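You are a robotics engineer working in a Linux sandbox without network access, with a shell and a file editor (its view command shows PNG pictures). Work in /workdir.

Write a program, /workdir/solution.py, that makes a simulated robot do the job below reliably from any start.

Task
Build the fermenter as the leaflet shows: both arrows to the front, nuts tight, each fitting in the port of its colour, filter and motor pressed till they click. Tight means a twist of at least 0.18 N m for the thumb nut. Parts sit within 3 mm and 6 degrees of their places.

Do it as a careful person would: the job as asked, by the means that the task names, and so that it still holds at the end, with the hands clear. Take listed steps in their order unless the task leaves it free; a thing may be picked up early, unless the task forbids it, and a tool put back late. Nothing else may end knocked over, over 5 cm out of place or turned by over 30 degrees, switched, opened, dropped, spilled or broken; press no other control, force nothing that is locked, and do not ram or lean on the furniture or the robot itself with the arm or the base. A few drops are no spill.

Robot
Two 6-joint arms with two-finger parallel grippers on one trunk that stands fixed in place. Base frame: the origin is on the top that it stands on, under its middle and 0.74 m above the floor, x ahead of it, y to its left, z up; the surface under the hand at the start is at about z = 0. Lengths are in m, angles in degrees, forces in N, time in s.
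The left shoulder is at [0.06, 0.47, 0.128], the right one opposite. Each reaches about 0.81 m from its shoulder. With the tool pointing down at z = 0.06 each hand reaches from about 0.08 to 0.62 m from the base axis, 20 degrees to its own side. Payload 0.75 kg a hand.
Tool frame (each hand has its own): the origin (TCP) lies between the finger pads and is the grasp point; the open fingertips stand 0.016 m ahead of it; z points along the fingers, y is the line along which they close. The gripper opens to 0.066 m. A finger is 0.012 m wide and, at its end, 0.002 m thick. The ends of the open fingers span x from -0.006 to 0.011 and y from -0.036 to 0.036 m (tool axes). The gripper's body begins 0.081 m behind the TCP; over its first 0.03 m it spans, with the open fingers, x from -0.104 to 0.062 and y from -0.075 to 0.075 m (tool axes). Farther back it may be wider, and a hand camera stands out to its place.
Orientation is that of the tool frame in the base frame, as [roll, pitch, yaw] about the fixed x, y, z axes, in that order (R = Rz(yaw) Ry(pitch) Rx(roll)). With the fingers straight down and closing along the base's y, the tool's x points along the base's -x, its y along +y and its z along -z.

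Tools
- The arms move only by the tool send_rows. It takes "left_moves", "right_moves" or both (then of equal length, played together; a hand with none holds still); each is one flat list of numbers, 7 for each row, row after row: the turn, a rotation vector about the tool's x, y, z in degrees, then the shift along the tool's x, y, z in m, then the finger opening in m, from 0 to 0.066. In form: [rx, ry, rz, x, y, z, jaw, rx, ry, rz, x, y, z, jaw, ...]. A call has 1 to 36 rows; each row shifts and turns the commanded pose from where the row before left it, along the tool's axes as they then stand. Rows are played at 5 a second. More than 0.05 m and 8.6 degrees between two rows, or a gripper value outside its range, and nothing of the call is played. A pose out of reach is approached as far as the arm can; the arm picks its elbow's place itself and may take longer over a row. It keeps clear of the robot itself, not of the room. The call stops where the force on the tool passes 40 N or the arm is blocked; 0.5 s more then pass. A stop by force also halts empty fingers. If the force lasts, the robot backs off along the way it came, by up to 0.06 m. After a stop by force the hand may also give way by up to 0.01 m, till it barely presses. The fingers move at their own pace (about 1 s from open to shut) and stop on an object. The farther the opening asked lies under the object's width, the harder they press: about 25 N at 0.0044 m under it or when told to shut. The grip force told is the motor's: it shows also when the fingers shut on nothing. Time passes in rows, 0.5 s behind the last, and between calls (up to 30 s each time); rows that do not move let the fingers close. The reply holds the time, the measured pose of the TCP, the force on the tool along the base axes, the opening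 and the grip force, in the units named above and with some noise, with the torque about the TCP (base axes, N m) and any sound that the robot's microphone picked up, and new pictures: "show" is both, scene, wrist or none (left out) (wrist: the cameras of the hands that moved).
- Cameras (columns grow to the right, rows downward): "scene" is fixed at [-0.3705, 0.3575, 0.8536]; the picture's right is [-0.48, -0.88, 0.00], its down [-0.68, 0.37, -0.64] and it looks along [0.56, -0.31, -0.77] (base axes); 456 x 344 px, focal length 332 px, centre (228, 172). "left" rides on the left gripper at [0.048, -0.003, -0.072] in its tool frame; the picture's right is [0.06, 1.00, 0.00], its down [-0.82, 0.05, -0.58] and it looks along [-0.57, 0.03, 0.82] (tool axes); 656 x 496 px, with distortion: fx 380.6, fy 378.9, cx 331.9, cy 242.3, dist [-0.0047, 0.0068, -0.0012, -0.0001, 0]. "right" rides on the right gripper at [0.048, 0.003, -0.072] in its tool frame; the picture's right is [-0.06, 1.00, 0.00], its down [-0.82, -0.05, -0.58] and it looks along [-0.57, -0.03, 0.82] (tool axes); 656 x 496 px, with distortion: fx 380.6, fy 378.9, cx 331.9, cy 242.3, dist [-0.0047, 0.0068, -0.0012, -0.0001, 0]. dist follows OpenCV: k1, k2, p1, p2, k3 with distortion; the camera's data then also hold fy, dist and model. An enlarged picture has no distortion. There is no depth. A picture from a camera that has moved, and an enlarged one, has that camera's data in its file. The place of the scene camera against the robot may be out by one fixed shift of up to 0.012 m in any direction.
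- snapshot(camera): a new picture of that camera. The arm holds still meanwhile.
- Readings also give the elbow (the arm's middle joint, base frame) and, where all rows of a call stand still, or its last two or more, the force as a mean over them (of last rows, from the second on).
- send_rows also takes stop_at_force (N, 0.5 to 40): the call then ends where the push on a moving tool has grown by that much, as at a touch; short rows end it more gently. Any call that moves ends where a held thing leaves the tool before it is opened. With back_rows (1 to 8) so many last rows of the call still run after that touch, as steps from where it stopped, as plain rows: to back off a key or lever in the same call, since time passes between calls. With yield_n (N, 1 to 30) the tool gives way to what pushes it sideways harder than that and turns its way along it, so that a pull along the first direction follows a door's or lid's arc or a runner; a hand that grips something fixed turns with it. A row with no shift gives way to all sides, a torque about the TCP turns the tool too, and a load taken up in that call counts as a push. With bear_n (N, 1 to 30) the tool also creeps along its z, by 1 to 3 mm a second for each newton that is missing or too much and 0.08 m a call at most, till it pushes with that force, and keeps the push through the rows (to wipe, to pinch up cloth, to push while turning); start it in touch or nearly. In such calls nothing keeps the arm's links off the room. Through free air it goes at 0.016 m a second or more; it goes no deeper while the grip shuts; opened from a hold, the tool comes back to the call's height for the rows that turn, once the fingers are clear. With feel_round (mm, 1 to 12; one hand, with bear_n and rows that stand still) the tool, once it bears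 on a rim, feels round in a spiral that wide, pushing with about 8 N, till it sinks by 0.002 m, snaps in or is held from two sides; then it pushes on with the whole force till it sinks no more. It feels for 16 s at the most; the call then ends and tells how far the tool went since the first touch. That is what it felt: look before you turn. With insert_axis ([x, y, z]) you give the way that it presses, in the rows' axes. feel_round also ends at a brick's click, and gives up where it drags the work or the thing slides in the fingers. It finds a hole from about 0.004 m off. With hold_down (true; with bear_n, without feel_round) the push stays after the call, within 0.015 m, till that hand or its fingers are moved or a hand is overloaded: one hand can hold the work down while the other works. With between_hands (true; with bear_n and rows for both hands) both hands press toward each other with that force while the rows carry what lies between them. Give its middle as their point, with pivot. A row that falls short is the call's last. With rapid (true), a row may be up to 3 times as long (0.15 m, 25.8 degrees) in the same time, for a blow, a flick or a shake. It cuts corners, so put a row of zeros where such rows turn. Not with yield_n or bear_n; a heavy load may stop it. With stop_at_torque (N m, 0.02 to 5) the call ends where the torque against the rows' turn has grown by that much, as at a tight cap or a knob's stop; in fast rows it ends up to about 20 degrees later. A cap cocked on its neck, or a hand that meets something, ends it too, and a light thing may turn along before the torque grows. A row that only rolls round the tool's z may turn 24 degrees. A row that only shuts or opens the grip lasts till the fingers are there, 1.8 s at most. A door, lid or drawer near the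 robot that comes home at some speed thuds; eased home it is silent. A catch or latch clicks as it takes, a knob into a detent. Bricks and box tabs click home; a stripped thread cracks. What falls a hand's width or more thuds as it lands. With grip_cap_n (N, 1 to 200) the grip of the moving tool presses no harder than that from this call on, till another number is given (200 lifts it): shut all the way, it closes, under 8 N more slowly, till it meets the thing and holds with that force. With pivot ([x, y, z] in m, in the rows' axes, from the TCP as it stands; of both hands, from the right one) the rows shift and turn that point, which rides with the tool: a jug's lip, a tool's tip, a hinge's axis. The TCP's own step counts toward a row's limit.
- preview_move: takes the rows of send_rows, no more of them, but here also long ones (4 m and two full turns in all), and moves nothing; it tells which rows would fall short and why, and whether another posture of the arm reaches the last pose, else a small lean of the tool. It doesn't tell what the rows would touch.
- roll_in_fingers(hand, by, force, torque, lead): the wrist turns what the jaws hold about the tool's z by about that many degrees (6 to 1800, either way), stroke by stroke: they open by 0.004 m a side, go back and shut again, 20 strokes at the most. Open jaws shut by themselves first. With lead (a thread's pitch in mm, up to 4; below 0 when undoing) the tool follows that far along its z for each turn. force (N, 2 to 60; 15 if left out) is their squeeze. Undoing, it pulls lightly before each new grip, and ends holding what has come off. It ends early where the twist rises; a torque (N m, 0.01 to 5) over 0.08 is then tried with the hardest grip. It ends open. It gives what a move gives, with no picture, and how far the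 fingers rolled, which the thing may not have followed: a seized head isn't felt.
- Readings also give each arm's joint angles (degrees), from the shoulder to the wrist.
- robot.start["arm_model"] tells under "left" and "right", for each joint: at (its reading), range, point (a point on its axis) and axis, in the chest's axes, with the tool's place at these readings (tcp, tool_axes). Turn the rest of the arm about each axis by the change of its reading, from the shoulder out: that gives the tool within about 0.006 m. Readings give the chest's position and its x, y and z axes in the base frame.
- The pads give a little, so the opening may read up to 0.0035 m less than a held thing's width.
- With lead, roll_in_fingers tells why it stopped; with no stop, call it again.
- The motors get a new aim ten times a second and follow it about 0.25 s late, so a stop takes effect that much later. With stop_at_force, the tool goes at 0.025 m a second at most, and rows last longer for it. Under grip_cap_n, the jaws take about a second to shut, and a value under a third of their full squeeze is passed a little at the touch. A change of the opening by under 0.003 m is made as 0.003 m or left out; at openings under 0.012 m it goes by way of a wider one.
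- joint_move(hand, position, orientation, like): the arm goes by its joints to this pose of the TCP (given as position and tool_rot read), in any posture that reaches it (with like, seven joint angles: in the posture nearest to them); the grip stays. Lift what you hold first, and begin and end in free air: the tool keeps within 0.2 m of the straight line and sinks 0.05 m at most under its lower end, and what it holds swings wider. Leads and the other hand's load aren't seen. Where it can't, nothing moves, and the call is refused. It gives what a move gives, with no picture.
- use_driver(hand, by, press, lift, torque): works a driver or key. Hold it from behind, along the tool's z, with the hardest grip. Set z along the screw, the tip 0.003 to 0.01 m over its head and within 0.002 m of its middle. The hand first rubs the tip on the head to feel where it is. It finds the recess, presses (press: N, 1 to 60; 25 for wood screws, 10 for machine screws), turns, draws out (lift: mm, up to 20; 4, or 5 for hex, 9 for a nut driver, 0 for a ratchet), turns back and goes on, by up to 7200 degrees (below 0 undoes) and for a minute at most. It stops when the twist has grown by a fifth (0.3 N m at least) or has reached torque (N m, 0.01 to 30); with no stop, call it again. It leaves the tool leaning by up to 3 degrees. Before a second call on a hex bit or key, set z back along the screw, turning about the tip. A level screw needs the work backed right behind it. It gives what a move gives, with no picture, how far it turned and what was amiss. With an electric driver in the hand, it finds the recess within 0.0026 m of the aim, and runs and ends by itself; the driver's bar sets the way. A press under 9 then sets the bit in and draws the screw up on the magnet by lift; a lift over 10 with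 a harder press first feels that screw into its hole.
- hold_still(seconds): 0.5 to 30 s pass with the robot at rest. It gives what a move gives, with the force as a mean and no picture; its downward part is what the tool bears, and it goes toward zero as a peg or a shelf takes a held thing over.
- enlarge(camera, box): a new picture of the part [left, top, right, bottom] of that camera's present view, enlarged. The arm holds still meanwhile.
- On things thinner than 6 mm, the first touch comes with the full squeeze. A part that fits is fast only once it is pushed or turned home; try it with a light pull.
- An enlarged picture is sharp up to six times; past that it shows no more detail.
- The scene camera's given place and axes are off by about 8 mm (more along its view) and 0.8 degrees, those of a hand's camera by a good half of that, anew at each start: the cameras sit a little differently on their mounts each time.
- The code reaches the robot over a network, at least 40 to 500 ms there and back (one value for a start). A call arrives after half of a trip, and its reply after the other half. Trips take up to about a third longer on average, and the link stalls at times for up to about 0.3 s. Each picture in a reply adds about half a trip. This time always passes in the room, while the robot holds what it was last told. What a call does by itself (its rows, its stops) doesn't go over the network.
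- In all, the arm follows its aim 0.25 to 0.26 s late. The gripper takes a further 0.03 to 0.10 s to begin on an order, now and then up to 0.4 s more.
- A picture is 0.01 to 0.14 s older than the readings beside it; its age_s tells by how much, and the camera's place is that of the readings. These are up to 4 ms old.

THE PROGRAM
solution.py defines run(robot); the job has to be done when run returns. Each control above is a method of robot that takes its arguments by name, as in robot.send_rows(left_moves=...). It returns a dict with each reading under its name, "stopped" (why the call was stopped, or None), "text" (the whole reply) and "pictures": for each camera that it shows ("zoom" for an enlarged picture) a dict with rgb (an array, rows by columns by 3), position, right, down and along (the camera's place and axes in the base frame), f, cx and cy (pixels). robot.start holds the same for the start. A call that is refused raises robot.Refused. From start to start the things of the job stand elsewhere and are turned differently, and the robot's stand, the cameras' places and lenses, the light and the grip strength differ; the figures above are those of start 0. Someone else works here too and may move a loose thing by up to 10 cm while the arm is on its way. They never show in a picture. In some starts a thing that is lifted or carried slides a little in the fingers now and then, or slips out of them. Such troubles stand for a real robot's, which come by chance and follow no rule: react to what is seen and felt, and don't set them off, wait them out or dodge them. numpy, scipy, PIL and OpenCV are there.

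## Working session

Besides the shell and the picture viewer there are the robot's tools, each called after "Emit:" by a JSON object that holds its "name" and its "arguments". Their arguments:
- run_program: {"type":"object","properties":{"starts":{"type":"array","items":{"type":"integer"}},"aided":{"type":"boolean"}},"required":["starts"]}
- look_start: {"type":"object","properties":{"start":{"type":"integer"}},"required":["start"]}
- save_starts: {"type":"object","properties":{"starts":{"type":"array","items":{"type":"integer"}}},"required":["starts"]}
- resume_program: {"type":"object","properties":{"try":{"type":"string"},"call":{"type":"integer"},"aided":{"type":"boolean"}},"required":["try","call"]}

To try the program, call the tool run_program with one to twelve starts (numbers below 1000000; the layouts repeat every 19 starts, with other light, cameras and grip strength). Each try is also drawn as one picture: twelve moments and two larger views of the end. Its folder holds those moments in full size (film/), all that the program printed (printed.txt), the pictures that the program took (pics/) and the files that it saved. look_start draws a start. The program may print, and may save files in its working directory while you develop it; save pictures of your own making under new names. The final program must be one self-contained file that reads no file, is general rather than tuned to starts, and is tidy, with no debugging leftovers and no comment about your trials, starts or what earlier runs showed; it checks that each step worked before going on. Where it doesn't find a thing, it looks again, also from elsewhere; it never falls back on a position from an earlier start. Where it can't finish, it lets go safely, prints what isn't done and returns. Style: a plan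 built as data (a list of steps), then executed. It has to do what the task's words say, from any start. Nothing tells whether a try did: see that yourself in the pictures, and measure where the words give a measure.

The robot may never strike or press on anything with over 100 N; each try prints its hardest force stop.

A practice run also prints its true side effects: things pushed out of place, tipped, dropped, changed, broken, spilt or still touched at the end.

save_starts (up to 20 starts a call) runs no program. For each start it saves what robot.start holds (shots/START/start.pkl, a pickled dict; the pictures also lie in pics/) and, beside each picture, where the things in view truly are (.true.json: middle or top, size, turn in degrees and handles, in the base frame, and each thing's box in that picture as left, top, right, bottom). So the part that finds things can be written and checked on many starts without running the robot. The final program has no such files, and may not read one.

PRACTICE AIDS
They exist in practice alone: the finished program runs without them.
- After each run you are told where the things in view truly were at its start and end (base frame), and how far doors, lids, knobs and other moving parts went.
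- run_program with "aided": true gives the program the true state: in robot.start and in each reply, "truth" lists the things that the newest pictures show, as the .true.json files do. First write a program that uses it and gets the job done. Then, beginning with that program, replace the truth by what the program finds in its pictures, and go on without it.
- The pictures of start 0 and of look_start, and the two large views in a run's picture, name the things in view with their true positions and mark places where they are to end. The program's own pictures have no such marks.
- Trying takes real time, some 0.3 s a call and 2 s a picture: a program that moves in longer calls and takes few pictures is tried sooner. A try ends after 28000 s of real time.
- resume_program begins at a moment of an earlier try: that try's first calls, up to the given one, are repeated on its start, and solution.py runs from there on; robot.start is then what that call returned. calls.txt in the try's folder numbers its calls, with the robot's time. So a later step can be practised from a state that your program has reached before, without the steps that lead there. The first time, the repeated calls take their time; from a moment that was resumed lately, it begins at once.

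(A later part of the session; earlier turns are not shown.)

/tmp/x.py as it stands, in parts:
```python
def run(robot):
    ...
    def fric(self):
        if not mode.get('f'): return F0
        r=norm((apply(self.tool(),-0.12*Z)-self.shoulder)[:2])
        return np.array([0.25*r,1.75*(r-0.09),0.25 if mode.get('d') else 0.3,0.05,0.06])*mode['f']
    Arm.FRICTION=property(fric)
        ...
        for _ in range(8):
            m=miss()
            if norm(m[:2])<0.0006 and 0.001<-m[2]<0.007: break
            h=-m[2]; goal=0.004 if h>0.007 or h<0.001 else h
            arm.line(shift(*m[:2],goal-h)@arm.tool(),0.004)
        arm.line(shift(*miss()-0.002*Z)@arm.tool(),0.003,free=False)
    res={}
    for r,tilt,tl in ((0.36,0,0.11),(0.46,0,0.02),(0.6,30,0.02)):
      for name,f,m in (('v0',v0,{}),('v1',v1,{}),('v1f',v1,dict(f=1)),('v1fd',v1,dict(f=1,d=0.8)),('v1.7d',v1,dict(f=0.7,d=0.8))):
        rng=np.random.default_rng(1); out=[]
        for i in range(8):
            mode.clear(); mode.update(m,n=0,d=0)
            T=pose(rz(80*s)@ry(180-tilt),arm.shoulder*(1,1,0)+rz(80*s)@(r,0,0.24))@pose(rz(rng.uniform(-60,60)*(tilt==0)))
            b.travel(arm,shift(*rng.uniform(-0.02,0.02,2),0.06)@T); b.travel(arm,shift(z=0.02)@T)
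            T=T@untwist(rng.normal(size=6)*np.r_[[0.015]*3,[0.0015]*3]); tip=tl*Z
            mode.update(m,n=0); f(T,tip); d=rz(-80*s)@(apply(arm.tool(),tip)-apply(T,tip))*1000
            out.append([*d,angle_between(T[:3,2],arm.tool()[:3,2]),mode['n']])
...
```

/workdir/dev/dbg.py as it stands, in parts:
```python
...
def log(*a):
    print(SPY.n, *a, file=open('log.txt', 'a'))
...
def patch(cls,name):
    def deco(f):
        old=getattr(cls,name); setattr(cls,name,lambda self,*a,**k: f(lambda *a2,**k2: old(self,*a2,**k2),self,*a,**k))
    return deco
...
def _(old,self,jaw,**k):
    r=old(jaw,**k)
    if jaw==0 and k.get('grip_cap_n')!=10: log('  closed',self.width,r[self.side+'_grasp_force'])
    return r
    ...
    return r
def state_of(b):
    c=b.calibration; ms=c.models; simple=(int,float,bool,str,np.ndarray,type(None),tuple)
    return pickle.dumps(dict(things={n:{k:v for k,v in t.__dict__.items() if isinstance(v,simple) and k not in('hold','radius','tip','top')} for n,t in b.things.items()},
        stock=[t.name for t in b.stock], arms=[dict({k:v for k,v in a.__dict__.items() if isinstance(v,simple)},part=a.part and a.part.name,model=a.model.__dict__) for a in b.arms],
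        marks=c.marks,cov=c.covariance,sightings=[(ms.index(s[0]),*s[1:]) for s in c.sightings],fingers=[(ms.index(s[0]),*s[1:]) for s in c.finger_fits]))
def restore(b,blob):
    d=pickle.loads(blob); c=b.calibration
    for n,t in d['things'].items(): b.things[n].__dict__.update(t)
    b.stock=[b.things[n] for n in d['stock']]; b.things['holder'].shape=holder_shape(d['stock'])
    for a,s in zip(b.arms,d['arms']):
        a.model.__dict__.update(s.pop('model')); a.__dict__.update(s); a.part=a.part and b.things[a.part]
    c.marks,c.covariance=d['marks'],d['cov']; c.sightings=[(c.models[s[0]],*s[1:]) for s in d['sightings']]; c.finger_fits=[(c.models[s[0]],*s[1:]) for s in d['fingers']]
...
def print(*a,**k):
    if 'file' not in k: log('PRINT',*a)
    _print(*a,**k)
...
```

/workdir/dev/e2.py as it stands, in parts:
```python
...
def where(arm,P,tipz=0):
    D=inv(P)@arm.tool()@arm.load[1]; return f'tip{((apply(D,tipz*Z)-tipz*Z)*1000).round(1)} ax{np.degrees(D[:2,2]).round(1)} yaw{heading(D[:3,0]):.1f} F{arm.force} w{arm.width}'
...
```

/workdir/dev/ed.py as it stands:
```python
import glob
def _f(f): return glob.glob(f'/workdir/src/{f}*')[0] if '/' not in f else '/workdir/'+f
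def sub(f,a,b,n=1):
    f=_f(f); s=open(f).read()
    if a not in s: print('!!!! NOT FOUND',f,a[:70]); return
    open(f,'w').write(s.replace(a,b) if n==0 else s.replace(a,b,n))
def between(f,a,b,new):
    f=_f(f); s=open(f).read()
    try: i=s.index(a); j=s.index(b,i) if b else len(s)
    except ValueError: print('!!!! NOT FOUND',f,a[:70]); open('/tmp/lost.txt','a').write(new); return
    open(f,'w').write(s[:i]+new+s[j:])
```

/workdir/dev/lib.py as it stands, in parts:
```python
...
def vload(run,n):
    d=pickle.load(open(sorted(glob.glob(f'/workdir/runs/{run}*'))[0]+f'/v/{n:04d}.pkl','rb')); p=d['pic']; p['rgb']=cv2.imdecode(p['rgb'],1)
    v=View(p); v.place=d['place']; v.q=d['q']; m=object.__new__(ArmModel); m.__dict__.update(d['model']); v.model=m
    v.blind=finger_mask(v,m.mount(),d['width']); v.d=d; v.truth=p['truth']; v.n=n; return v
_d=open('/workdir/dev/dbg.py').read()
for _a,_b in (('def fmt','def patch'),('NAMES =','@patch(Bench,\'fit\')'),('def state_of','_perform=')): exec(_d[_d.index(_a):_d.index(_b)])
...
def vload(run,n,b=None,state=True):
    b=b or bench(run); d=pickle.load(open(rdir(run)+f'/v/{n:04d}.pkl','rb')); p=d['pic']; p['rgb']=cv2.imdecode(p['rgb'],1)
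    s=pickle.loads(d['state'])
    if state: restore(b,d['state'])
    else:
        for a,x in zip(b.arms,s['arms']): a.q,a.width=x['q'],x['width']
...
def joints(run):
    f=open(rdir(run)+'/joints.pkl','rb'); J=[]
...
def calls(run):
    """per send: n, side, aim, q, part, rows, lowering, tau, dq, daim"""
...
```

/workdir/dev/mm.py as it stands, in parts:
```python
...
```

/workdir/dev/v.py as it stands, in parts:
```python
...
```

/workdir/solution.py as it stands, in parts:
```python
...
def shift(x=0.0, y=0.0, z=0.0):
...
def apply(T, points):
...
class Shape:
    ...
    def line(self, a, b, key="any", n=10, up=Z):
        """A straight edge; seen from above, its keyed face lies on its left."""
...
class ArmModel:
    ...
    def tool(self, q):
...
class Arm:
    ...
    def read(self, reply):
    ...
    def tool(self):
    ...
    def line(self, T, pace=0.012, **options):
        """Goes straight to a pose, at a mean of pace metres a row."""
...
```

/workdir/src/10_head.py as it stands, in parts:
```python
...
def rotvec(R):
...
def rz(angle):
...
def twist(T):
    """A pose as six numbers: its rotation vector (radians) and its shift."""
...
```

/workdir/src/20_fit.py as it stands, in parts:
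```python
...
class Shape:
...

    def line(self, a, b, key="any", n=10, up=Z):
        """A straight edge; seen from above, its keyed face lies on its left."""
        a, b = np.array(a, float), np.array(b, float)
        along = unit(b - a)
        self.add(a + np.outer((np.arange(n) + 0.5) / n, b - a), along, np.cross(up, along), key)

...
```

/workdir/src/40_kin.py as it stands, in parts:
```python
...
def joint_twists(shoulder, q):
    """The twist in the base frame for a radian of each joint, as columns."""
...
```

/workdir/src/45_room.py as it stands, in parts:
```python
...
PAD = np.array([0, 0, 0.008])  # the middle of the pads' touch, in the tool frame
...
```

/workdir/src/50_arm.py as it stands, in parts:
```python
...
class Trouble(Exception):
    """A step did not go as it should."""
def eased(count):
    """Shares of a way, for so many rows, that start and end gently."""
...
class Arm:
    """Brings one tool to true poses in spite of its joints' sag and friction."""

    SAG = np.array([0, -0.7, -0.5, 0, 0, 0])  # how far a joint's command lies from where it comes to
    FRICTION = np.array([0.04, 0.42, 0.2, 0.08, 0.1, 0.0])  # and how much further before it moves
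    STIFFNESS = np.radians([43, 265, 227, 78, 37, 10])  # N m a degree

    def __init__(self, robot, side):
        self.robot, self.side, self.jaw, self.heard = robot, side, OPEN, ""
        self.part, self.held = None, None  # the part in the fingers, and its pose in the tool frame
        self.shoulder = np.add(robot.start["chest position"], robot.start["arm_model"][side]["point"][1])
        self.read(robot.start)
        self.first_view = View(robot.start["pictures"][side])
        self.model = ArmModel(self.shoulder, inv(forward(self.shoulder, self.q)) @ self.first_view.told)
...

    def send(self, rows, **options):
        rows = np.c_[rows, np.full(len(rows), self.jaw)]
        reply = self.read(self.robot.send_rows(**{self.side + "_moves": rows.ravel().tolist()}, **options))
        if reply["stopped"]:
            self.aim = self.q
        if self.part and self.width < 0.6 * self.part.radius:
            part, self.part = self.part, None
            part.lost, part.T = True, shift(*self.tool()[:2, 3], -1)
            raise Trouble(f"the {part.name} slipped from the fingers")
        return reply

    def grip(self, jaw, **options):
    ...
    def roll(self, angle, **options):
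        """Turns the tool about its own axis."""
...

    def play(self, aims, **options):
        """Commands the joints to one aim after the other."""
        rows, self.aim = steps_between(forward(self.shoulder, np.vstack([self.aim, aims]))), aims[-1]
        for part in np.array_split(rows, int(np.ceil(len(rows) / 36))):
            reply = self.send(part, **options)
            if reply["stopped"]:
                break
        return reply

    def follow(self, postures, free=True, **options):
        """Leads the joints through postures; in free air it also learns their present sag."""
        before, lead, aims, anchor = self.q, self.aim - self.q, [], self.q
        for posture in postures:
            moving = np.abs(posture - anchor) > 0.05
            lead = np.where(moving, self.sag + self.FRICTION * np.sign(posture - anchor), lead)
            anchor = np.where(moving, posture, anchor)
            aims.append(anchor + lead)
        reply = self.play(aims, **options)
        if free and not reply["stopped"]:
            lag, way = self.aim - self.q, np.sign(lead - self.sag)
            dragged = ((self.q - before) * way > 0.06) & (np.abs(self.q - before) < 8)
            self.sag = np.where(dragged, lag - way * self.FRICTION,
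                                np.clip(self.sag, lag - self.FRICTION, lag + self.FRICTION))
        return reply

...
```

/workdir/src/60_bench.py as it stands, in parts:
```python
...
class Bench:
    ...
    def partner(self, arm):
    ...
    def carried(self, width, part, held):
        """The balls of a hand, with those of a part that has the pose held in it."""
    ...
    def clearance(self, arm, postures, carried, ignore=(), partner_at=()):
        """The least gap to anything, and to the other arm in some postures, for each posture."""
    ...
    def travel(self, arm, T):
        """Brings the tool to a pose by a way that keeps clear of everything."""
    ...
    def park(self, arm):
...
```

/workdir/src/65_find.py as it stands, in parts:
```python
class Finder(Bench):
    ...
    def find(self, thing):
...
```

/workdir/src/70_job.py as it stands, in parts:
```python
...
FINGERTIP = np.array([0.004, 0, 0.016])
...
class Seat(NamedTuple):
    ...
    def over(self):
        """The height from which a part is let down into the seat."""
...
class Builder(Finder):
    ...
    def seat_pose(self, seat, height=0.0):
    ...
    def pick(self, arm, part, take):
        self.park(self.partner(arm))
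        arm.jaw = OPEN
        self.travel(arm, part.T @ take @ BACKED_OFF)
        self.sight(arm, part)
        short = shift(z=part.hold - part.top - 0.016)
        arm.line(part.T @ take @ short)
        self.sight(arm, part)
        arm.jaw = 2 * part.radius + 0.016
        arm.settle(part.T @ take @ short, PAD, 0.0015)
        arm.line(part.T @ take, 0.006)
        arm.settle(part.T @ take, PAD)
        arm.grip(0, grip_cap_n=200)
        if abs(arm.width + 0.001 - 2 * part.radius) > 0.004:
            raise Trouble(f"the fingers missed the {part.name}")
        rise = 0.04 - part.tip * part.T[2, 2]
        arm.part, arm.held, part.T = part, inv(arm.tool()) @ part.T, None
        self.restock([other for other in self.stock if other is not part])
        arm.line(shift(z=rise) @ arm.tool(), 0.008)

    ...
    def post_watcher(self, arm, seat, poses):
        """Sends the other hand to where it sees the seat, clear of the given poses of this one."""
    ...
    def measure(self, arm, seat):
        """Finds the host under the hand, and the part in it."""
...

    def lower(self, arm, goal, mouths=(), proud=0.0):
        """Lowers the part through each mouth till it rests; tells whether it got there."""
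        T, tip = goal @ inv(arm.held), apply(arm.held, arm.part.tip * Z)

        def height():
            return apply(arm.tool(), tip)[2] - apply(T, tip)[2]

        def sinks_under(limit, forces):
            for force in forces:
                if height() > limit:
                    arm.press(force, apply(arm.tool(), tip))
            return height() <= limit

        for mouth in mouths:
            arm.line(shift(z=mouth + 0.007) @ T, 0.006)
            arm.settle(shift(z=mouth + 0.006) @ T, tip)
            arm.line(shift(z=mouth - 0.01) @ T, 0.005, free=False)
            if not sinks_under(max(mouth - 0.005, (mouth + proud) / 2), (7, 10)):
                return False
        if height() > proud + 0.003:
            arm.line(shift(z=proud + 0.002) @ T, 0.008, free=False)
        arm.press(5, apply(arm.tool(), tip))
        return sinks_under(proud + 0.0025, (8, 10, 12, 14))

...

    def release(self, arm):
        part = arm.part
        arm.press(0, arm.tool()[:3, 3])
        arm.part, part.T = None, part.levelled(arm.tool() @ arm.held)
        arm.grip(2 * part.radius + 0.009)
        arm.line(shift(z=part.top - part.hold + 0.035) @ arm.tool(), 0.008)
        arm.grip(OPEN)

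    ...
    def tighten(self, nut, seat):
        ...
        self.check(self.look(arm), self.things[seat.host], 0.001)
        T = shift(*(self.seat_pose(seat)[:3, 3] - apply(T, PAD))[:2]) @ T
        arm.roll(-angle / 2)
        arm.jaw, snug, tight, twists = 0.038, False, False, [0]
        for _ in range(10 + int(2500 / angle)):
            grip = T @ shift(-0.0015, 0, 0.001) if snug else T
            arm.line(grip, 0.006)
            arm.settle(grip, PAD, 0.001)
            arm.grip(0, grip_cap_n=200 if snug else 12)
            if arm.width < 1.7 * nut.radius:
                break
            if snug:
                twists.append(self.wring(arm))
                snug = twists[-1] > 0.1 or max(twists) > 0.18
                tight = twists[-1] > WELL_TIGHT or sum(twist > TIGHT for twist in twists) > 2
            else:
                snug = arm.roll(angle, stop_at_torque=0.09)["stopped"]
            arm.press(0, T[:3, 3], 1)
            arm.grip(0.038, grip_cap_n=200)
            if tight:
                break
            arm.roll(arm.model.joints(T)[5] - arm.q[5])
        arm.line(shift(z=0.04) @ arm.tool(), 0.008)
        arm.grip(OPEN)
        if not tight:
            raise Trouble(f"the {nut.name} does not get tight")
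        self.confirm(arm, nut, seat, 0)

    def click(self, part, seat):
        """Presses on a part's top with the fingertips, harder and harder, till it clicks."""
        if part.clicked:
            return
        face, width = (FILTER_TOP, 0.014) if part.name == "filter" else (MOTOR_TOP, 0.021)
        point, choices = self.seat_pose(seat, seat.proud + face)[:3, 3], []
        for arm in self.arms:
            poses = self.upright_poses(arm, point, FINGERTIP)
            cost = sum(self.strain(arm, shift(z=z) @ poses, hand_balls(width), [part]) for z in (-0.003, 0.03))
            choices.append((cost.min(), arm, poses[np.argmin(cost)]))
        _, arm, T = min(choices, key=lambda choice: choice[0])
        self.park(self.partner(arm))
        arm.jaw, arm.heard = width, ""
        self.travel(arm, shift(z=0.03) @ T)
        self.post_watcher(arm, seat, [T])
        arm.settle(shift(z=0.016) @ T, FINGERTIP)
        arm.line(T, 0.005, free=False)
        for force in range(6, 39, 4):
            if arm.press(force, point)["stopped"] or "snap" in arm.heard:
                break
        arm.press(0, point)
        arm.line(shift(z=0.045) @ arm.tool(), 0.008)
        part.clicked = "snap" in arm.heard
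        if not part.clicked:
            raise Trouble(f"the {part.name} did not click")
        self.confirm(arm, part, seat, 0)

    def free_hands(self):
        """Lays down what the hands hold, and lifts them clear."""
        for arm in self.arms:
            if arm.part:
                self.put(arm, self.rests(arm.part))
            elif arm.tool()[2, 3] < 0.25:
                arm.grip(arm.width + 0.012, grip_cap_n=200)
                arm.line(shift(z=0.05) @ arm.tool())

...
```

Emit:
{"name": "run_program", "arguments": {"starts": [31,32]}}

```text
start 31: the program crashed; ended at 155 s after 102 calls; force stops 0; side effects: none; picture: runs/031_start31/film.png
truly, at the start (base frame, m): stirrer shaft middle [0.196, 0.166, 0.073], turned -47.0 degrees; head plate middle [0.037, 0.25, 0.017], turned -99.0 degrees; acidity probe middle [0.353, -0.384, 0.082], turned -83.0 degrees; oxygen probe middle [0.346, -0.33, 0.082], turned -83.0 degrees; temperature probe middle [0.29, -0.337, 0.084], turned -83.0 degrees; air pipe middle [0.284, -0.282, 0.079], turned -83.0 degrees; condenser middle [0.339, -0.275, 0.131], turned -83.0 degrees; thumb nut middle [0.151, 0.304, 0.009], turned -18.0 degrees; thumb nut middle [0.201, 0.284, 0.009], turned -112.0 degrees; air filter middle [0.297, -0.391, 0.122], turned 97.0 degrees; stirrer motor middle [0.055, -0.258, 0.018], turned -122.0 degrees; probe holder middle [0.318, -0.333, 0.057], turned -83.0 degrees; reagent jar cap middle [0.548, 0.56, 0.098], turned -75.0 degrees; reagent jar middle [0.548, 0.56, 0.052], turned -75.0 degrees; fermenter stand middle [0.168, -0.05, 0.079], turned -90.0 degrees
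truly, at the end (base frame, m): stirrer shaft middle [0.196, 0.166, 0.073], turned -47.0 degrees; head plate middle [0.037, 0.25, 0.017], turned -99.0 degrees; acidity probe middle [0.353, -0.384, 0.082], turned -83.0 degrees; oxygen probe middle [0.346, -0.33, 0.082], turned -83.0 degrees; temperature probe middle [0.29, -0.337, 0.084], turned -83.0 degrees; air pipe middle [0.284, -0.282, 0.079], turned -83.0 degrees; condenser middle [0.339, -0.275, 0.131], turned -83.0 degrees; thumb nut middle [0.151, 0.304, 0.009], turned -18.0 degrees; thumb nut middle [0.201, 0.284, 0.009], turned -112.0 degrees; air filter middle [0.297, -0.391, 0.122], turned 97.0 degrees; stirrer motor middle [0.055, -0.258, 0.018], turned -122.0 degrees; fermenter stand middle [0.168, -0.05, 0.079], turned -90.0 degrees; probe holder middle [0.318, -0.333, 0.057], turned -83.0 degrees; leaflet middle [0.438, 0.093, 0.133], turned -77.0 degrees
Traceback (most recent call last):
  File "solution.py", line 1750, in run
    b.travel(arm,shift(*rng.uniform(-0.02,0.02,2),0.06)@T); b.travel(arm,shift(z=0.02)@T)
    ~~~~~~~~^^^^^^^^^^^^^^^^^^^^^^^^^^^^^^^^^^^^^^^^^^^^^^
  File "solution.py", line 1108, in travel
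    stopped = arm.follow(postures + [start])["stopped"]
              ~~~~~~~~~~^^^^^^^^^^^^^^^^^^^^
  File "solution.py", line 880, in follow
    lead = np.where(moving, self.sag + self.FRICTION * np.sign(posture - anchor), lead)
                                       ~~~~~~~~~~~~~~^~~~~~~~~~~~~~~~~~~~~~~~~~~
ValueError: operands could not be broadcast together with shapes (5,) (6,)

start 32: the program crashed; ended at 181 s after 102 calls; force stops 0; side effects: none; picture: runs/031_start32/film.png
truly, at the start (base frame, m): stirrer shaft middle [0.259, 0.384, 0.073], turned 176.0 degrees; head plate middle [0.054, 0.272, 0.017], turned 170.0 degrees; acidity probe middle [0.304, -0.307, 0.082], turned -67.0 degrees; oxygen probe middle [0.283, -0.256, 0.082], turned -67.0 degrees; temperature probe middle [0.231, -0.278, 0.084], turned -67.0 degrees; air pipe middle [0.209, -0.228, 0.079], turned -67.0 degrees; condenser middle [0.261, -0.206, 0.131], turned -67.0 degrees; thumb nut middle [0.188, 0.174, 0.009], turned -106.0 degrees; thumb nut middle [0.337, 0.166, 0.009], turned -173.0 degrees; air filter middle [0.253, -0.329, 0.122], turned 113.0 degrees; stirrer motor middle [0.01, -0.248, 0.018], turned 104.0 degrees; fermenter stand middle [0.168, -0.05, 0.079], turned -90.0 degrees; probe holder middle [0.257, -0.267, 0.057], turned -67.0 degrees; leaflet middle [0.51, 0.163, 0.133], turned -92.0 degrees
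truly, at the end (base frame, m): stirrer shaft middle [0.259, 0.384, 0.073], turned 176.0 degrees; head plate middle [0.054, 0.272, 0.017], turned 170.0 degrees; acidity probe middle [0.304, -0.307, 0.082], turned -67.0 degrees; oxygen probe middle [0.283, -0.256, 0.082], turned -67.0 degrees; temperature probe middle [0.231, -0.278, 0.084], turned -67.0 degrees; air pipe middle [0.209, -0.228, 0.079], turned -67.0 degrees; condenser middle [0.261, -0.206, 0.131], turned -67.0 degrees; thumb nut middle [0.188, 0.174, 0.009], turned -106.0 degrees; thumb nut middle [0.337, 0.166, 0.009], turned -173.0 degrees; air filter middle [0.253, -0.329, 0.122], turned 113.0 degrees; stirrer motor middle [0.01, -0.248, 0.018], turned 104.0 degrees; fermenter stand middle [0.168, -0.05, 0.079], turned -90.0 degrees; probe holder middle [0.257, -0.267, 0.057], turned -67.0 degrees; leaflet middle [0.51, 0.163, 0.133], turned -92.0 degrees
Traceback (most recent call last):
  File "solution.py", line 1750, in run
    b.travel(arm,shift(*rng.uniform(-0.02,0.02,2),0.06)@T); b.travel(arm,shift(z=0.02)@T)
    ~~~~~~~~^^^^^^^^^^^^^^^^^^^^^^^^^^^^^^^^^^^^^^^^^^^^^^
  File "solution.py", line 1108, in travel
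    stopped = arm.follow(postures + [start])["stopped"]
              ~~~~~~~~~~^^^^^^^^^^^^^^^^^^^^
  File "solution.py", line 880, in follow
    lead = np.where(moving, self.sag + self.FRICTION * np.sign(posture - anchor), lead)
                                       ~~~~~~~~~~~~~~^~~~~~~~~~~~~~~~~~~~~~~~~~~
ValueError: operands could not be broadcast together with shapes (5,) (6,)
```

```bash
cd /workdir && cat runs/031*/o.txt
```

```text
0.36 v0 mean [ 0.1 -0.2 -1.6  0.2  3.2] rms [0.59 0.68 1.78] max 1.4
0.36 v1 mean [-0.4 -0.  -2.4  0.2  5.5] rms [0.98 0.38 2.55] max 2.0
0.36 v0 mean [ 0.2 -0.3 -1.6  0.2  4.5] rms [0.77 0.62 2.69] max 1.8
0.36 v1 mean [-0.1 -0.1 -2.1  0.3  4.2] rms [0.91 0.48 2.38] max 2.1
```

```bash
cd /workdir && python3 - <<'E'
s=open('/tmp/x.py').read()
s=s.replace("0.05,0.06])*","0.05,0.06,0])*")
s=s.replace("    res={}\n","""    def v2(T,tip):
        miss=lambda:apply(T,tip)-apply(arm.tool(),tip)
        arm.line(shift(z=0.014)@T,0.004)
        for _ in range(12):
            m=miss()
            if m[2]>-0.0005: break
            down=0.003 if -m[2]>0.006 or norm(m[:2])<0.0006 else 0
            arm.line(shift(*m[:2],-down)@arm.tool(),0.004)
""")
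s=s.replace("(('v0',v0,{}),('v1',v1,{}),('v1f',v1,dict(f=1)),('v1fd',v1,dict(f=1,d=0.8)),('v1.7d',v1,dict(f=0.7,d=0.8)))","(('v0',v0,{}),('v0fd',v0,dict(f=1,d=1)),('v1f',v1,dict(f=1)),('v1fd',v1,dict(f=1,d=1)),('v2fd',v2,dict(f=1,d=1)))")
open('/tmp/x.py','w').write(s)
E
cat src/*.py /tmp/x.py > solution.py
```

```text
(no output)
```

Emit:
{"name": "run_program", "arguments": {"starts": [31,32]}}

```text
start 31: the program ran to its end; ended at 1444 s after 921 calls; force stops 0; side effects: none; picture: runs/032_start31/film.png
truly, at the start (base frame, m): stirrer shaft middle [0.196, 0.166, 0.073], turned -47.0 degrees; head plate middle [0.037, 0.25, 0.017], turned -99.0 degrees; acidity probe middle [0.353, -0.384, 0.082], turned -83.0 degrees; oxygen probe middle [0.346, -0.33, 0.082], turned -83.0 degrees; temperature probe middle [0.29, -0.337, 0.084], turned -83.0 degrees; air pipe middle [0.284, -0.282, 0.079], turned -83.0 degrees; condenser middle [0.339, -0.275, 0.131], turned -83.0 degrees; thumb nut middle [0.151, 0.304, 0.009], turned -18.0 degrees; thumb nut middle [0.201, 0.284, 0.009], turned -112.0 degrees; air filter middle [0.297, -0.391, 0.122], turned 97.0 degrees; stirrer motor middle [0.055, -0.258, 0.018], turned -122.0 degrees; probe holder middle [0.318, -0.333, 0.057], turned -83.0 degrees; reagent jar cap middle [0.548, 0.56, 0.098], turned -75.0 degrees; reagent jar middle [0.548, 0.56, 0.052], turned -75.0 degrees; fermenter stand middle [0.168, -0.05, 0.079], turned -90.0 degrees
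truly, at the end (base frame, m): stirrer shaft middle [0.196, 0.166, 0.073], turned -47.0 degrees; head plate middle [0.037, 0.25, 0.017], turned -99.0 degrees; acidity probe middle [0.353, -0.384, 0.082], turned -83.0 degrees; oxygen probe middle [0.346, -0.33, 0.082], turned -83.0 degrees; temperature probe middle [0.29, -0.337, 0.084], turned -83.0 degrees; air pipe middle [0.284, -0.282, 0.079], turned -83.0 degrees; condenser middle [0.339, -0.275, 0.131], turned -83.0 degrees; thumb nut middle [0.151, 0.304, 0.009], turned -18.0 degrees; thumb nut middle [0.201, 0.284, 0.009], turned -112.0 degrees; air filter middle [0.297, -0.391, 0.122], turned 97.0 degrees; stirrer motor middle [0.055, -0.258, 0.018], turned -122.0 degrees; fermenter stand middle [0.168, -0.05, 0.079], turned -90.0 degrees; probe holder middle [0.318, -0.333, 0.057], turned -83.0 degrees; leaflet middle [0.438, 0.093, 0.133], turned -77.0 degrees

start 32: the program ran to its end; ended at 1702 s after 923 calls; force stops 0; side effects: none; picture: runs/032_start32/film.png
truly, at the start (base frame, m): stirrer shaft middle [0.259, 0.384, 0.073], turned 176.0 degrees; head plate middle [0.054, 0.272, 0.017], turned 170.0 degrees; acidity probe middle [0.304, -0.307, 0.082], turned -67.0 degrees; oxygen probe middle [0.283, -0.256, 0.082], turned -67.0 degrees; temperature probe middle [0.231, -0.278, 0.084], turned -67.0 degrees; air pipe middle [0.209, -0.228, 0.079], turned -67.0 degrees; condenser middle [0.261, -0.206, 0.131], turned -67.0 degrees; thumb nut middle [0.188, 0.174, 0.009], turned -106.0 degrees; thumb nut middle [0.337, 0.166, 0.009], turned -173.0 degrees; air filter middle [0.253, -0.329, 0.122], turned 113.0 degrees; stirrer motor middle [0.01, -0.248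, 0.018], turned 104.0 degrees; fermenter stand middle [0.168, -0.05, 0.079], turned -90.0 degrees; probe holder middle [0.257, -0.267, 0.057], turned -67.0 degrees; leaflet middle [0.51, 0.163, 0.133], turned -92.0 degrees
truly, at the end (base frame, m): stirrer shaft middle [0.259, 0.384, 0.073], turned 176.0 degrees; head plate middle [0.054, 0.272, 0.017], turned 170.0 degrees; acidity probe middle [0.304, -0.307, 0.082], turned -67.0 degrees; oxygen probe middle [0.283, -0.256, 0.082], turned -67.0 degrees; temperature probe middle [0.231, -0.278, 0.084], turned -67.0 degrees; air pipe middle [0.209, -0.228, 0.079], turned -67.0 degrees; condenser middle [0.261, -0.206, 0.131], turned -67.0 degrees; thumb nut middle [0.188, 0.174, 0.009], turned -106.0 degrees; thumb nut middle [0.337, 0.166, 0.009], turned -173.0 degrees; air filter middle [0.253, -0.329, 0.122], turned 113.0 degrees; stirrer motor middle [0.01, -0.248, 0.018], turned 104.0 degrees; fermenter stand middle [0.168, -0.05, 0.079], turned -90.0 degrees; probe holder middle [0.257, -0.267, 0.057], turned -67.0 degrees
```

```bash
cd /workdir && cat runs/032*/o.txt
```

```text
0.36 v0 mean [ 0.   0.  -1.6  0.2  5.2] rms [1.   0.66 2.02] max 2.5
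0.36 v0fd mean [-0.2 -0.3 -1.8  0.2  4.8] rms [0.45 1.01 2.  ] max 2.4
0.36 v1f mean [-0.3  0.1 -1.2  0.2  4.1] rms [1.1  0.33 1.64] max 2.5
0.36 v1fd mean [ 0.5  0.3 -2.2  0.3  6. ] rms [0.92 0.61 2.25] max 1.6
0.36 v2fd mean [ 0.3 -0.1  0.1  0.3 10.2] rms [0.62 0.43 1.83] max 1.7
0.46 v0 mean [ 0.5 -0.4 -2.2  0.2  4. ] rms [0.73 0.57 2.96] max 1.7
0.46 v0fd mean [ 0.2 -0.  -1.8  0.2  4.6] rms [0.56 0.71 2.03] max 1.2
0.46 v1f mean [-0.3  0.  -2.2  0.3  4.4] rms [0.49 0.25 2.38] max 1.1
0.46 v1fd mean [ 0.1  0.1 -2.   0.1  5.2] rms [0.65 0.48 2.16] max 1.2
0.46 v2fd mean [-0.2  0.  -1.3  0.3  7.8] rms [0.75 0.8  1.73] max 2.0
0.6 v0 mean [ 0.5  0.2 -3.6  0.3  6.5] rms [0.82 1.03 4.1 ] max 2.0
0.6 v0fd mean [-0.1 -0.  -1.5  0.2  4.8] rms [0.74 0.63 1.89] max 1.8
0.6 v1f mean [-0.1 -0.4 -2.   0.2  4.4] rms [0.37 0.5  2.23] max 0.9
0.6 v1fd mean [-0.1  0.3 -2.6  0.3  5.2] rms [0.54 1.11 2.66] max 2.6
0.6 v2fd mean [-0.1  0.1 -0.6  0.3  7.9] rms [0.66 0.48 2.3 ] max 1.1
0.36 v0 mean [ 0.6  0.  -0.6  0.2  4.6] rms [1.07 0.48 1.45] max 2.4
0.36 v0fd mean [-0.3 -0.3 -2.3  0.2  4.5] rms [0.63 0.69 2.38] max 1.7
0.36 v1f mean [-0.4 -0.1 -2.2  0.3  4.2] rms [0.71 0.33 2.36] max 1.1
0.36 v1fd mean [ 0.2 -0.1 -2.   0.2  4.5] rms [0.54 0.91 2.24] max 1.6
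0.36 v2fd mean [-0.3 -0.1 -0.1  0.2 10. ] rms [0.48 0.6  1.87] max 1.4
0.46 v0 mean [-0.1  0.6 -2.5  0.3  4.1] rms [0.75 1.03 3.2 ] max 3.0
0.46 v0fd mean [ 0.1 -0.1 -1.8  0.2  4. ] rms [0.38 0.76 2.04] max 1.2
0.46 v1f mean [-0.2  0.  -2.1  0.3  4.4] rms [0.63 0.48 2.43] max 1.7
0.46 v1fd mean [-0.  -0.1 -2.4  0.3  4. ] rms [0.63 0.77 2.48] max 1.6
0.46 v2fd mean [-0.   0.1 -0.4  0.2  7.9] rms [0.56 0.68 1.59] max 1.4
0.6 v0 mean [ 0.2  0.2 -4.7  0.3  4.4] rms [1.08 0.62 5.74] max 2.2
0.6 v0fd mean [-0.2  0.7 -2.1  0.1  5.1] rms [0.42 0.89 2.24] max 1.7
0.6 v1f mean [ 0.2  0.1 -2.3  0.3  5.2] rms [0.51 0.68 2.45] max 1.4
0.6 v1fd mean [-0.3  0.7 -1.6  0.3  7. ] rms [0.82 1.   2.3 ] max 2.1
0.6 v2fd mean [ 0.  -0.2  0.4  0.3 11.4] rms [0.4  1.01 2.16] max 1.7
```

```bash
cd /workdir && cat > dev/t8.py <<'E'
import sys,re,glob
# descents that did not go straight through a mouth
for d in sorted(glob.glob('/workdir/runs/'+sys.argv[1]+'*')):
    seq=[]
    for l in open(d+'/log.txt'):
        w=l.split()
        if len(w)<2: continue
        if w[1]=='STEP': name=' '.join(w[3:-2])
        if 'tip[' in l: seq.append((w[1][0],[float(x) for x in re.search(r'tip\[(.*?)\]',l)[1].split()]))
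        if w[1]=='lowered':
            k=''.join(s[0] for s in seq)
            if (k.count('p')>1 or w[2]=='False') and re.search(sys.argv[2] if len(sys.argv)>2 else '',name):
                i=max(k.find('p') if 'p' in k else len(k),2)
                print(d[-2:],w[0],name,w[2][0],' '.join(s[0]+'(%.1f,%.1f,%.0f)'%tuple(s[1]) for s in seq[i-2:i+4]))
            seq=[]
E
python3 dev/t8.py 027
```

```text
31 52 shaft T f(0.2,0.7,94) f(0.6,1.8,7) p(-4.2,0.8,4) p(-8.8,-0.2,1)
32 62 shaft T f(0.1,-0.7,92) f(2.0,-1.0,8) p(-1.1,-0.9,6) p(-8.1,-2.5,2)
32 125 first nut F f(-0.2,0.4,19) f(1.0,0.4,13) p(0.9,0.4,13) p(0.5,0.2,13)
32 136 first nut F f(0.0,-0.3,19) f(0.5,1.1,13) p(0.6,1.3,13) p(0.5,1.3,13)
32 146 first nut F f(0.1,0.3,20) f(1.1,0.8,13) p(1.1,0.8,13) p(0.6,0.6,13)
32 266 second nut F f(0.3,0.4,19) f(2.0,1.1,13) p(2.0,1.1,13) p(1.1,1.0,13)
32 276 second nut F f(-0.3,-0.2,19) f(3.7,0.3,12) p(3.7,0.4,12) p(3.2,0.3,12)
32 289 second nut F f(0.1,-0.1,20) f(1.6,-0.4,13) p(0.7,-0.7,13) p(-1.2,-1.2,13)
32 296 second nut T f(0.0,0.2,20) f(0.4,-0.2,10) p(0.5,-0.4,9) p(0.5,-0.4,8)
32 472 blue T f(-0.9,0.2,77) f(-1.1,0.2,6) p(-0.0,-0.2,4) p(0.1,-0.3,2)
33 102 first nut F f(-0.3,0.4,19) f(-0.6,-0.0,11) p(-0.5,-0.0,11) p(-0.5,-0.1,11)
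33 110 first nut F f(-0.1,0.0,18) f(-0.1,-0.3,11) p(-0.3,-0.4,11) p(-0.6,-0.2,10)
33 252 second nut T f(0.3,0.3,20) f(2.0,-0.1,13) p(1.0,-0.2,13) p(-1.7,0.1,9) p(-1.9,0.2,8) p(-1.9,0.3,8)
33 408 blue T f(0.1,-0.0,75) f(-0.3,-0.4,6) p(-0.4,-0.5,3) p(-0.8,-0.4,0)
33 433 yellow T f(-0.3,-1.0,70) f(-0.8,-0.6,6) p(-0.2,-1.0,4) p(-0.5,-1.0,2)
34 53 shaft T f(1.2,-0.5,93) f(2.4,-0.0,8) p(-0.1,-0.4,5) p(-4.0,-1.1,1)
34 117 first nut T f(-0.0,-0.2,18) f(-0.1,-0.1,12) p(-2.2,-0.2,8) p(-2.2,-0.2,8)
34 449 green T f(0.9,0.3,80) f(0.7,0.9,8) p(0.5,1.3,5) p(3.5,1.6,2)
35 443 blue T f(-1.8,-0.1,76) f(-1.6,1.1,6) p(-1.0,1.5,5) p(-0.1,1.1,2)
36 57 shaft T f(-1.1,-0.8,92) f(-0.6,-1.5,8) p(-4.6,-1.9,4) p(-7.5,-2.0,2)
36 427 blue T f(1.3,0.4,76) f(0.6,0.2,5) p(0.8,-0.0,4) p(1.1,-0.6,1)
36 455 yellow T f(-0.6,0.2,69) f(-0.5,0.1,6) p(0.2,-0.3,3) p(0.8,-0.2,-0)
37 108 first nut F f(-0.4,-0.1,18) f(1.0,-0.8,13) p(-0.0,-0.9,13) p(-0.1,-1.0,13)
37 225 second nut T f(-0.3,-0.2,17) f(1.5,1.7,12) p(-1.7,0.0,11) p(-5.2,1.7,8) p(-5.7,1.9,8)
38 280 second nut F f(-0.7,0.7,20) f(2.5,2.2,15) p(0.7,1.6,14) p(-2.2,-0.5,10)
38 290 second nut F f(-0.3,0.4,18) f(1.4,-0.1,14) p(-3.2,-1.0,11) p(-3.7,-1.5,10)
38 298 second nut F f(-0.1,0.0,19) f(3.7,0.6,14) p(2.8,0.6,13) p(1.2,-0.1,14)
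38 312 second nut T f(-0.3,-1.2,21) f(2.8,-0.5,14) p(1.0,-1.1,13) p(-2.7,-2.3,8) p(-2.7,-2.4,8)
40 110 first nut F f(0.1,-0.4,20) f(0.6,-0.3,12) p(0.7,-0.3,12) p(0.6,-0.2,12)
40 220 second nut F f(-0.3,0.0,17) f(1.1,0.5,14) p(-1.1,0.7,13) p(-3.8,1.1,11)
40 234 second nut T f(-0.6,0.5,18) f(0.7,1.2,12) p(-0.3,1.1,12) p(-2.5,1.1,5) p(-2.4,1.1,5)
40 443 red T f(-1.3,-0.4,77) f(-0.6,-0.2,5) p(-0.6,-0.2,5) p(0.6,-0.3,1)
40 475 blue T f(-1.4,0.2,76) f(-1.2,-0.0,5) p(-0.8,0.3,3) p(-0.1,0.2,0)
43 53 shaft T f(0.8,-0.4,92) f(1.7,-0.6,6) p(0.8,-1.2,5) p(-1.7,-1.4,2)
43 83 plate T f(1.1,0.2,14) f(0.9,0.2,7) p(0.5,0.3,6) p(-1.2,-0.4,3) p(-1.1,-0.4,0)
43 231 second nut F f(0.3,-0.4,20) f(-1.1,-0.8,12) p(-1.2,-0.7,13) p(-2.0,-1.0,13)
43 423 red T f(0.5,-0.5,77) f(-0.6,0.4,10) p(0.4,0.4,4) p(0.6,1.3,-0)
45 447 blue T f(-0.3,-0.7,75) f(-1.0,0.8,7) p(-0.0,0.9,4) p(-0.2,0.4,2)
48 369 red T f(-0.8,0.7,75) f(-0.4,1.3,6) p(0.7,1.6,4) p(2.1,1.6,1)
48 465 green T f(0.5,0.7,81) f(-0.4,-0.6,10) p(3.8,-0.5,6) p(4.1,-0.2,4) p(3.9,-0.1,4) p(4.8,0.4,4)
```

```bash
cd /workdir && cat > /tmp/e.py <<'E'
exec(open('/workdir/dev/ed.py').read())
sub('50','''    FRICTION = np.array([0.04, 0.42, 0.2, 0.08, 0.1, 0.0])  # and how much further before it moves
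''','')
sub('50','''    def send(self''','''    def friction(self):
        """How far beyond its sag each joint's command must lie before it moves."""
        reach = norm((apply(self.tool(), -0.12 * Z) - self.shoulder)[:2])
        return np.array([0.25 * reach, 1.75 * max(reach - 0.09, 0.05), 0.3, 0.05, 0.06, 0])

    def miss(self, T, point):
        """The way from a point of the tool frame to where the pose T has it."""
        return apply(T, point) - apply(self.tool(), point)

    def send(self''')
between('50','    def follow','    def line','''    def follow(self, postures, free=True):
        """Leads the joints through postures; in free air it also learns their present sag."""
        before, lead, aims, anchor, friction = self.q, self.aim - self.q, [], self.q, self.friction()
        for posture in postures:
            moving = np.abs(posture - anchor) > 0.05
            lead = np.where(moving, self.sag + friction * np.sign(posture - anchor), lead)
            anchor = np.where(moving, posture, anchor)
            aims.append(anchor + lead)
        stopped = self.play(aims)["stopped"]
        if stopped:
            raise Trouble(f"the {self.side} arm was stopped: {stopped}")
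        if free:
            lag, way, friction = self.aim - self.q, np.sign(lead - self.sag), self.friction()
            dragged = ((self.q - before) * way > 0.06) & (np.abs(self.q - before) < 8)
            self.sag = np.where(dragged, lag - way * friction, np.clip(self.sag, lag - friction, lag + friction))

''')
sub('50','''    def play(self, aims, **options):''','''    def play(self, aims):''')
sub('50','reply = self.send(part, **options)','reply = self.send(part)')
between('50','    def line',None,'''    def line(self, T, pace=0.012, free=True):
        """Goes straight to a pose, at a mean of pace metres a row."""
        step = twist(inv(self.tool()) @ T)
        count = int(np.ceil(max(norm(step[3:]) / pace, np.degrees(norm(step[:3])) / 4, 1)))
        self.follow(self.model.joints(between(self.tool(), T, [*eased(count), 1])), free)

    def move(self, way, pace=0.004, free=True):
        self.line(shift(*way) @ self.tool(), pace, free)

    def settle(self, T, point, within=0.0006):
        """Corrects until a point of the tool frame is where the pose T has it, unless something is in the way."""
        if np.degrees(norm(rotvec(inv(T) @ self.tool()))) > 0.8:
            self.line(T)
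        sag = self.sag
        for _ in range(8):
            miss = self.miss(T, point)
            miss[2] *= abs(miss[2]) > 0.002
            if norm(miss) < within:
                return
            self.move(miss)
            if np.abs(self.sag - sag).max() > 1.4:
                self.sag = sag
                self.relax()
                break
        if norm(self.miss(T, point)) > 0.004:
            raise Trouble(f"the {self.side} arm does not get where it should")

    def relax(self):
        self.play([self.q + self.sag] * 2)

    def press(self, force, point):
        """Bears down with so many newtons at a point of the tool frame that rests on something."""
        wrench = np.r_[np.cross(apply(self.tool(), point), -force * Z), -force * Z]
        torques = joint_twists(self.shoulder, self.q).T @ wrench
        aim = self.q + self.sag + torques / self.STIFFNESS + 0.7 * self.friction() * np.tanh(torques)
        return self.play(self.aim + np.outer([*eased(4), 1], aim - self.aim))


''')
sub('60','''        stopped = arm.follow(postures + [start])["stopped"]
        if stopped:
            raise Trouble(f"the {arm.side} arm was stopped: {stopped}")
''','''        arm.follow(postures + [start])
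''')
between('70','    def lower','    def release','''    def lower(self, arm, goal, mouths, proud):
        """Lowers the part through each mouth till it rests; tells whether it got there."""
        T, tip = goal @ inv(arm.held), apply(arm.held, arm.part.tip * Z)

        def height():
            return -arm.miss(T, tip)[2]

        def sinks_under(limit, aim):
            for _ in range(2):
                if height() > limit:
                    arm.move(arm.miss(T, tip) + aim * Z, 0.003, free=False)
            return height() <= limit

        for mouth in mouths:
            arm.line(shift(z=min(mouth + 0.012, height())) @ T, 0.006)
            arm.settle(shift(z=mouth + 0.005) @ T, tip, 0.0005)
            if not sinks_under(max(mouth - 0.005, (mouth + proud) / 2), mouth - 0.008):
                return False
            if norm(arm.miss(T, tip)[:2]) > 0.0035:
                return False
        if height() > proud + 0.012:
            arm.line(shift(z=proud + 0.002) @ T, 0.008, free=False)
        sinks_under(proud + 0.0015, proud - 0.002)
        for force in (5, 8, 10, 12, 14):
            arm.press(force, tip)
            if height() < proud + 0.0025:
                return True
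        return False

    def insert(self, arm, seat):
        poses = [self.seat_pose(seat, height) @ inv(arm.held) for height in (seat.over(), 0)]
        self.park(self.partner(arm))
        self.travel(arm, poses[0])
        if seat.watched:
            self.post_watcher(arm, seat, poses)
        for k in range(10):
            self.measure(arm, seat)
            spiral = shift(*rz(137 * k) @ X * 0.0005 * np.sqrt(k))
            if self.lower(arm, spiral @ self.seat_pose(seat), seat.mouths, seat.proud) or not seat.host:
                return
            arm.line(self.seat_pose(seat, seat.over()) @ inv(arm.held), 0.008)
        raise Trouble(f"the {arm.part.name} does not go into its seat")

''')
sub('70','arm.press(0, arm.tool()[:3, 3])','arm.relax()')
sub('70','arm.line(shift(z=part.top - part.hold + 0.035) @ arm.tool(), 0.008)','arm.move((part.top - part.hold + 0.035) * Z, 0.008)')
sub('70','arm.line(shift(z=rise) @ arm.tool(), 0.008)','arm.move(rise * Z, 0.008)')
sub('70','arm.line(shift(z=0.04) @ arm.tool(), 0.008)','arm.move(0.04 * Z, 0.008)')
sub('70','arm.line(shift(z=0.045) @ arm.tool(), 0.008)','arm.move(0.045 * Z, 0.008)')
sub('70','arm.line(shift(z=0.05) @ arm.tool())','arm.move(0.05 * Z, 0.008)')
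sub('70','arm.press(force, point)["stopped"]','arm.press(force, FINGERTIP)["stopped"]')
sub('70','arm.press(0, point)','arm.press(0, FINGERTIP)')
sub('70','200 if snug else 12','200 if snug else 15')
sub('70','''                snug = arm.roll(angle, stop_at_torque=0.09)["stopped"]
            arm.press(0, T[:3, 3], 1)
            arm.grip(0.038, grip_cap_n=200)
            if tight:
                break
''','''                snug = arm.roll(angle, stop_at_torque=0.09)["stopped"] or norm(arm.miss(T, PAD)) > 0.006
            arm.relax()
            arm.grip(0.038, grip_cap_n=200)
            if tight:
                break
            arm.settle(shift(*arm.miss(T, PAD)) @ arm.tool(), PAD, 0.0025)
''')
sub('dev/dbg.py',"k.get('grip_cap_n')!=10","k.get('grip_cap_n')!=15")
sub('dev/dbg.py',"def state_of(b):","""@patch(Arm,'settle')
def _(old,self,T,point,*a,**k):
    n=SPY.n; relax=self.relax; self.relax=lambda:(log('  !! blocked',(self.miss(T,point)*1000).round(1)),relax())
    try: old(T,point,*a,**k)
    finally: del self.relax
def state_of(b):""")
sub('dev/dbg.py',"stock=[t.name for t in b.stock],","stock=[t.name for t in b.stock], built=[t.name for t in b.built],")
sub('dev/dbg.py',"    b.stock=[","    b.built=[b.things[n] for n in d.get('built',['stand'])]; b.stock=[")
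E
python3 /tmp/e.py; grep -n "place motor" -A12 runs/027_start43/log.txt | head -14 | cut -c1-170; grep -n "STEP place motor" -A8 runs/027_start45/log.txt | cut -c1-170
```

```text
376:587 STEP place motor t=1034 real=1278
377-587  way motor p[240. 280.   0.] ax[0. 0.] yaw0.0 29T left tilt 60 5.4s
378-590   fit l motor 141/160 p[ 120.9 -225.1   17.8] ax[-15.8  55.1] yaw-88.8 d [-0.9 -2.1  1. ] ERR[14.4 -1.2 -0.4] true[0.095, -0.184, 0.018] y106 t90
379-592   fit l motor 139/160 p[ 120.7 -225.3   18.2] ax[-15.8  55.1] yaw-92.1 d [-0.2 -0.2  0.4] ERR[14.3 -1.4  0. ] true[0.095, -0.184, 0.018] y106 t90
380-602   closed 0.0347 32.6
381:603 PRINT place motor: the left arm has no clear way
382:603 PRINT place motor: the left arm has no clear way
383:603 PRINT place motor: the left arm has no clear way
384:603 PRINT place motor: the left arm has no clear way
385:603 PRINT place motor: the left arm has no clear way
386-603 STEP stand_back None t=1066 real=1330
387-603 PRINT stand_back : the left arm has no clear way
388-603 PRINT stand_back : the left arm has no clear way
389-603 PRINT stand_back : the left arm has no clear way
347:587 STEP place motor t=1002 real=1193
348-587  way motor p[173.3 -46.7 162.2] ax[-0. -0.] yaw-89.4 27p right tilt -50 5.5s
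349-591   fit r motor 104/151 p[ 122.6 -266.3   16.9] ax[-54.1 -18.8] yaw133.0 d [ 1.8  0.3 -0.3] ERR[ 8.4  2.1 -1.1] true[0.075, -0.282, 0.018] y-161 t90
350-591   fit r motor 105/151 p[ 122.6 -266.2   16.9] ax[-54.1 -18.8] yaw133.3 d [ 1.8  0.3 -0.3] ERR[ 8.4  2.1 -1.1] true[0.075, -0.282, 0.018] y-161 t90
351-593   fit r motor 97/138 p[ 122.6 -266.    17.1] ax[-54.1 -18.8] yaw104.0 d [-0.1  0.3  0.2] ERR[ 8.4  2.4 -0.9] true[0.075, -0.282, 0.018] y-161 t90
352-606 PRINT place motor: the right arm does not get where it should
353-608  way motor p[173.3 -46.7 162.2] ax[-0. -0.] yaw-89.4 27p right tilt -50 7.1s
354-610   fit r motor 108/162 p[ 122.3 -266.2   16.9] ax[-54.1 -18.8] yaw141.0 d [-0.2 -0.2 -0.2] ERR[ 8.1  2.1 -1. ] true[0.075, -0.282, 0.018] y-161 t90
355-610   fit r motor 108/162 p[ 122.3 -266.2   16.9] ax[-54.1 -18.8] yaw140.9 d [-0.2 -0.2 -0.2] ERR[ 8.1  2.1 -1. ] true[0.075, -0.282, 0.018] y-161 t90
```

```bash
cd /workdir && cat > dev/r1.py <<'E'
exec(open('/workdir/dev/lib.py').read())
for x in calls('027_start45'):
    if 592<=x.n<=606: print(x.n,x.q.round(1),x.lag.round(1),x.F,x.w)
v=vload('027_start43',592); b=v.b; arm=v.arm; m=b.things['motor']
J={j[0]:j for j in joints('027_start43')}
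arm.q=J[602][3]; arm.part=m; arm.held=inv(arm.tool())@m.T; m.T=None; print(arm.q.round(1)); arm.q=J[603][3]; arm.width=0.035; arm.jaw=0; print(arm.q.round(1),b.arms[1].q.round(1))
c=b.carried(0.035,m,arm.held)
print(b.clearance(arm,arm.q[None],c),b.clearance(arm,arm.q[None],c,(),[b.arms[1].q]))
E
python3 dev/r1.py; python3 dev/v.py 027_start45 591-593 2 656
```

```text
592 [138.9 -13.9 148.6 -36.8  73.2 -42.6] [-1.1  2.4  2.6 -2.  -4.   2. ] [-1.8 -0.5  4. ] 0.066
594 [139.  -13.6 148.6 -37.   73.2 -42.2] [-2.8  4.3  4.9 -3.7 -8.4  3.6] [-0.7  1.3  3.3] 0.052
595 [137.8 -12.3 150.7 -37.6  69.8 -41.3] [-3.1  5.2  5.1 -4.7 -9.1  4.5] [-1.6 -0.1  4. ] 0.052
596 [137.2 -11.9 150.8 -38.   69.1 -41.2] [-3.4  5.5  5.  -5.  -9.3  4.4] [-1.4 -0.2  4.7] 0.052
597 [136.4 -11.6 151.6 -38.6  67.9 -41.2] [ -9.5  11.6   8.2 -12.7 -18.1   9. ] [-1.8 -0.1  5.4] 0.052
598 [136.3 -11.7 151.6 -38.6  67.8 -41.3] [-15.5  17.7  11.5 -20.4 -26.8  13.6] [-1.8  0.2  3.5] 0.052
599 [136.3 -11.7 151.6 -38.6  67.8 -41.3] [-21.4  23.8  14.8 -28.1 -35.5  18.3] [-2.6  0.4  4.7] 0.052
600 [136.3 -11.7 151.6 -38.6  67.8 -41.3] [-28.3  29.3  17.9 -35.1 -44.7  21.2] [-2.8  0.2  3.6] 0.052
601 [136.3 -11.7 151.6 -38.6  67.8 -41.3] [-35.3  34.8  21.1 -42.  -53.9  24.1] [-2.3 -0.8  5.4] 0.052
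602 [136.3 -11.7 151.6 -38.6  67.8 -41.3] [-42.2  40.3  24.2 -49.  -63.1  27. ] [-2.8 -0.4  5.2] 0.052
603 [136.3 -11.7 151.6 -38.6  67.8 -41.3] [-49.1  45.8  27.3 -56.  -72.2  29.9] [-3.1  0.3  4.5] 0.052
604 [136.3 -11.7 151.6 -38.6  67.8 -41.3] [-56.   51.2  30.5 -62.9 -81.4  32.8] [-1.6 -1.3  4.4] 0.052
605 [136.3 -11.7 151.6 -38.6  67.8 -41.3] [-62.9  56.7  33.6 -69.9 -90.6  35.7] [-1.9 -0.6  5.3] 0.052
606 [136.3 -11.7 151.6 -38.6  67.8 -41.3] [-69.8  62.2  36.8 -76.9 -99.8  38.6] [-2.2  0.7  4.6] 0.052
[-84.7  44.2  65.6  -6.3  42.6 -11.5]
[-84.7  42.5  63.2  -5.5  47.9 -12.4] [  0.9 -30.3 100.3  -1.1 112.3   1.7]
[0.02399356] [0.02399356]
2
```

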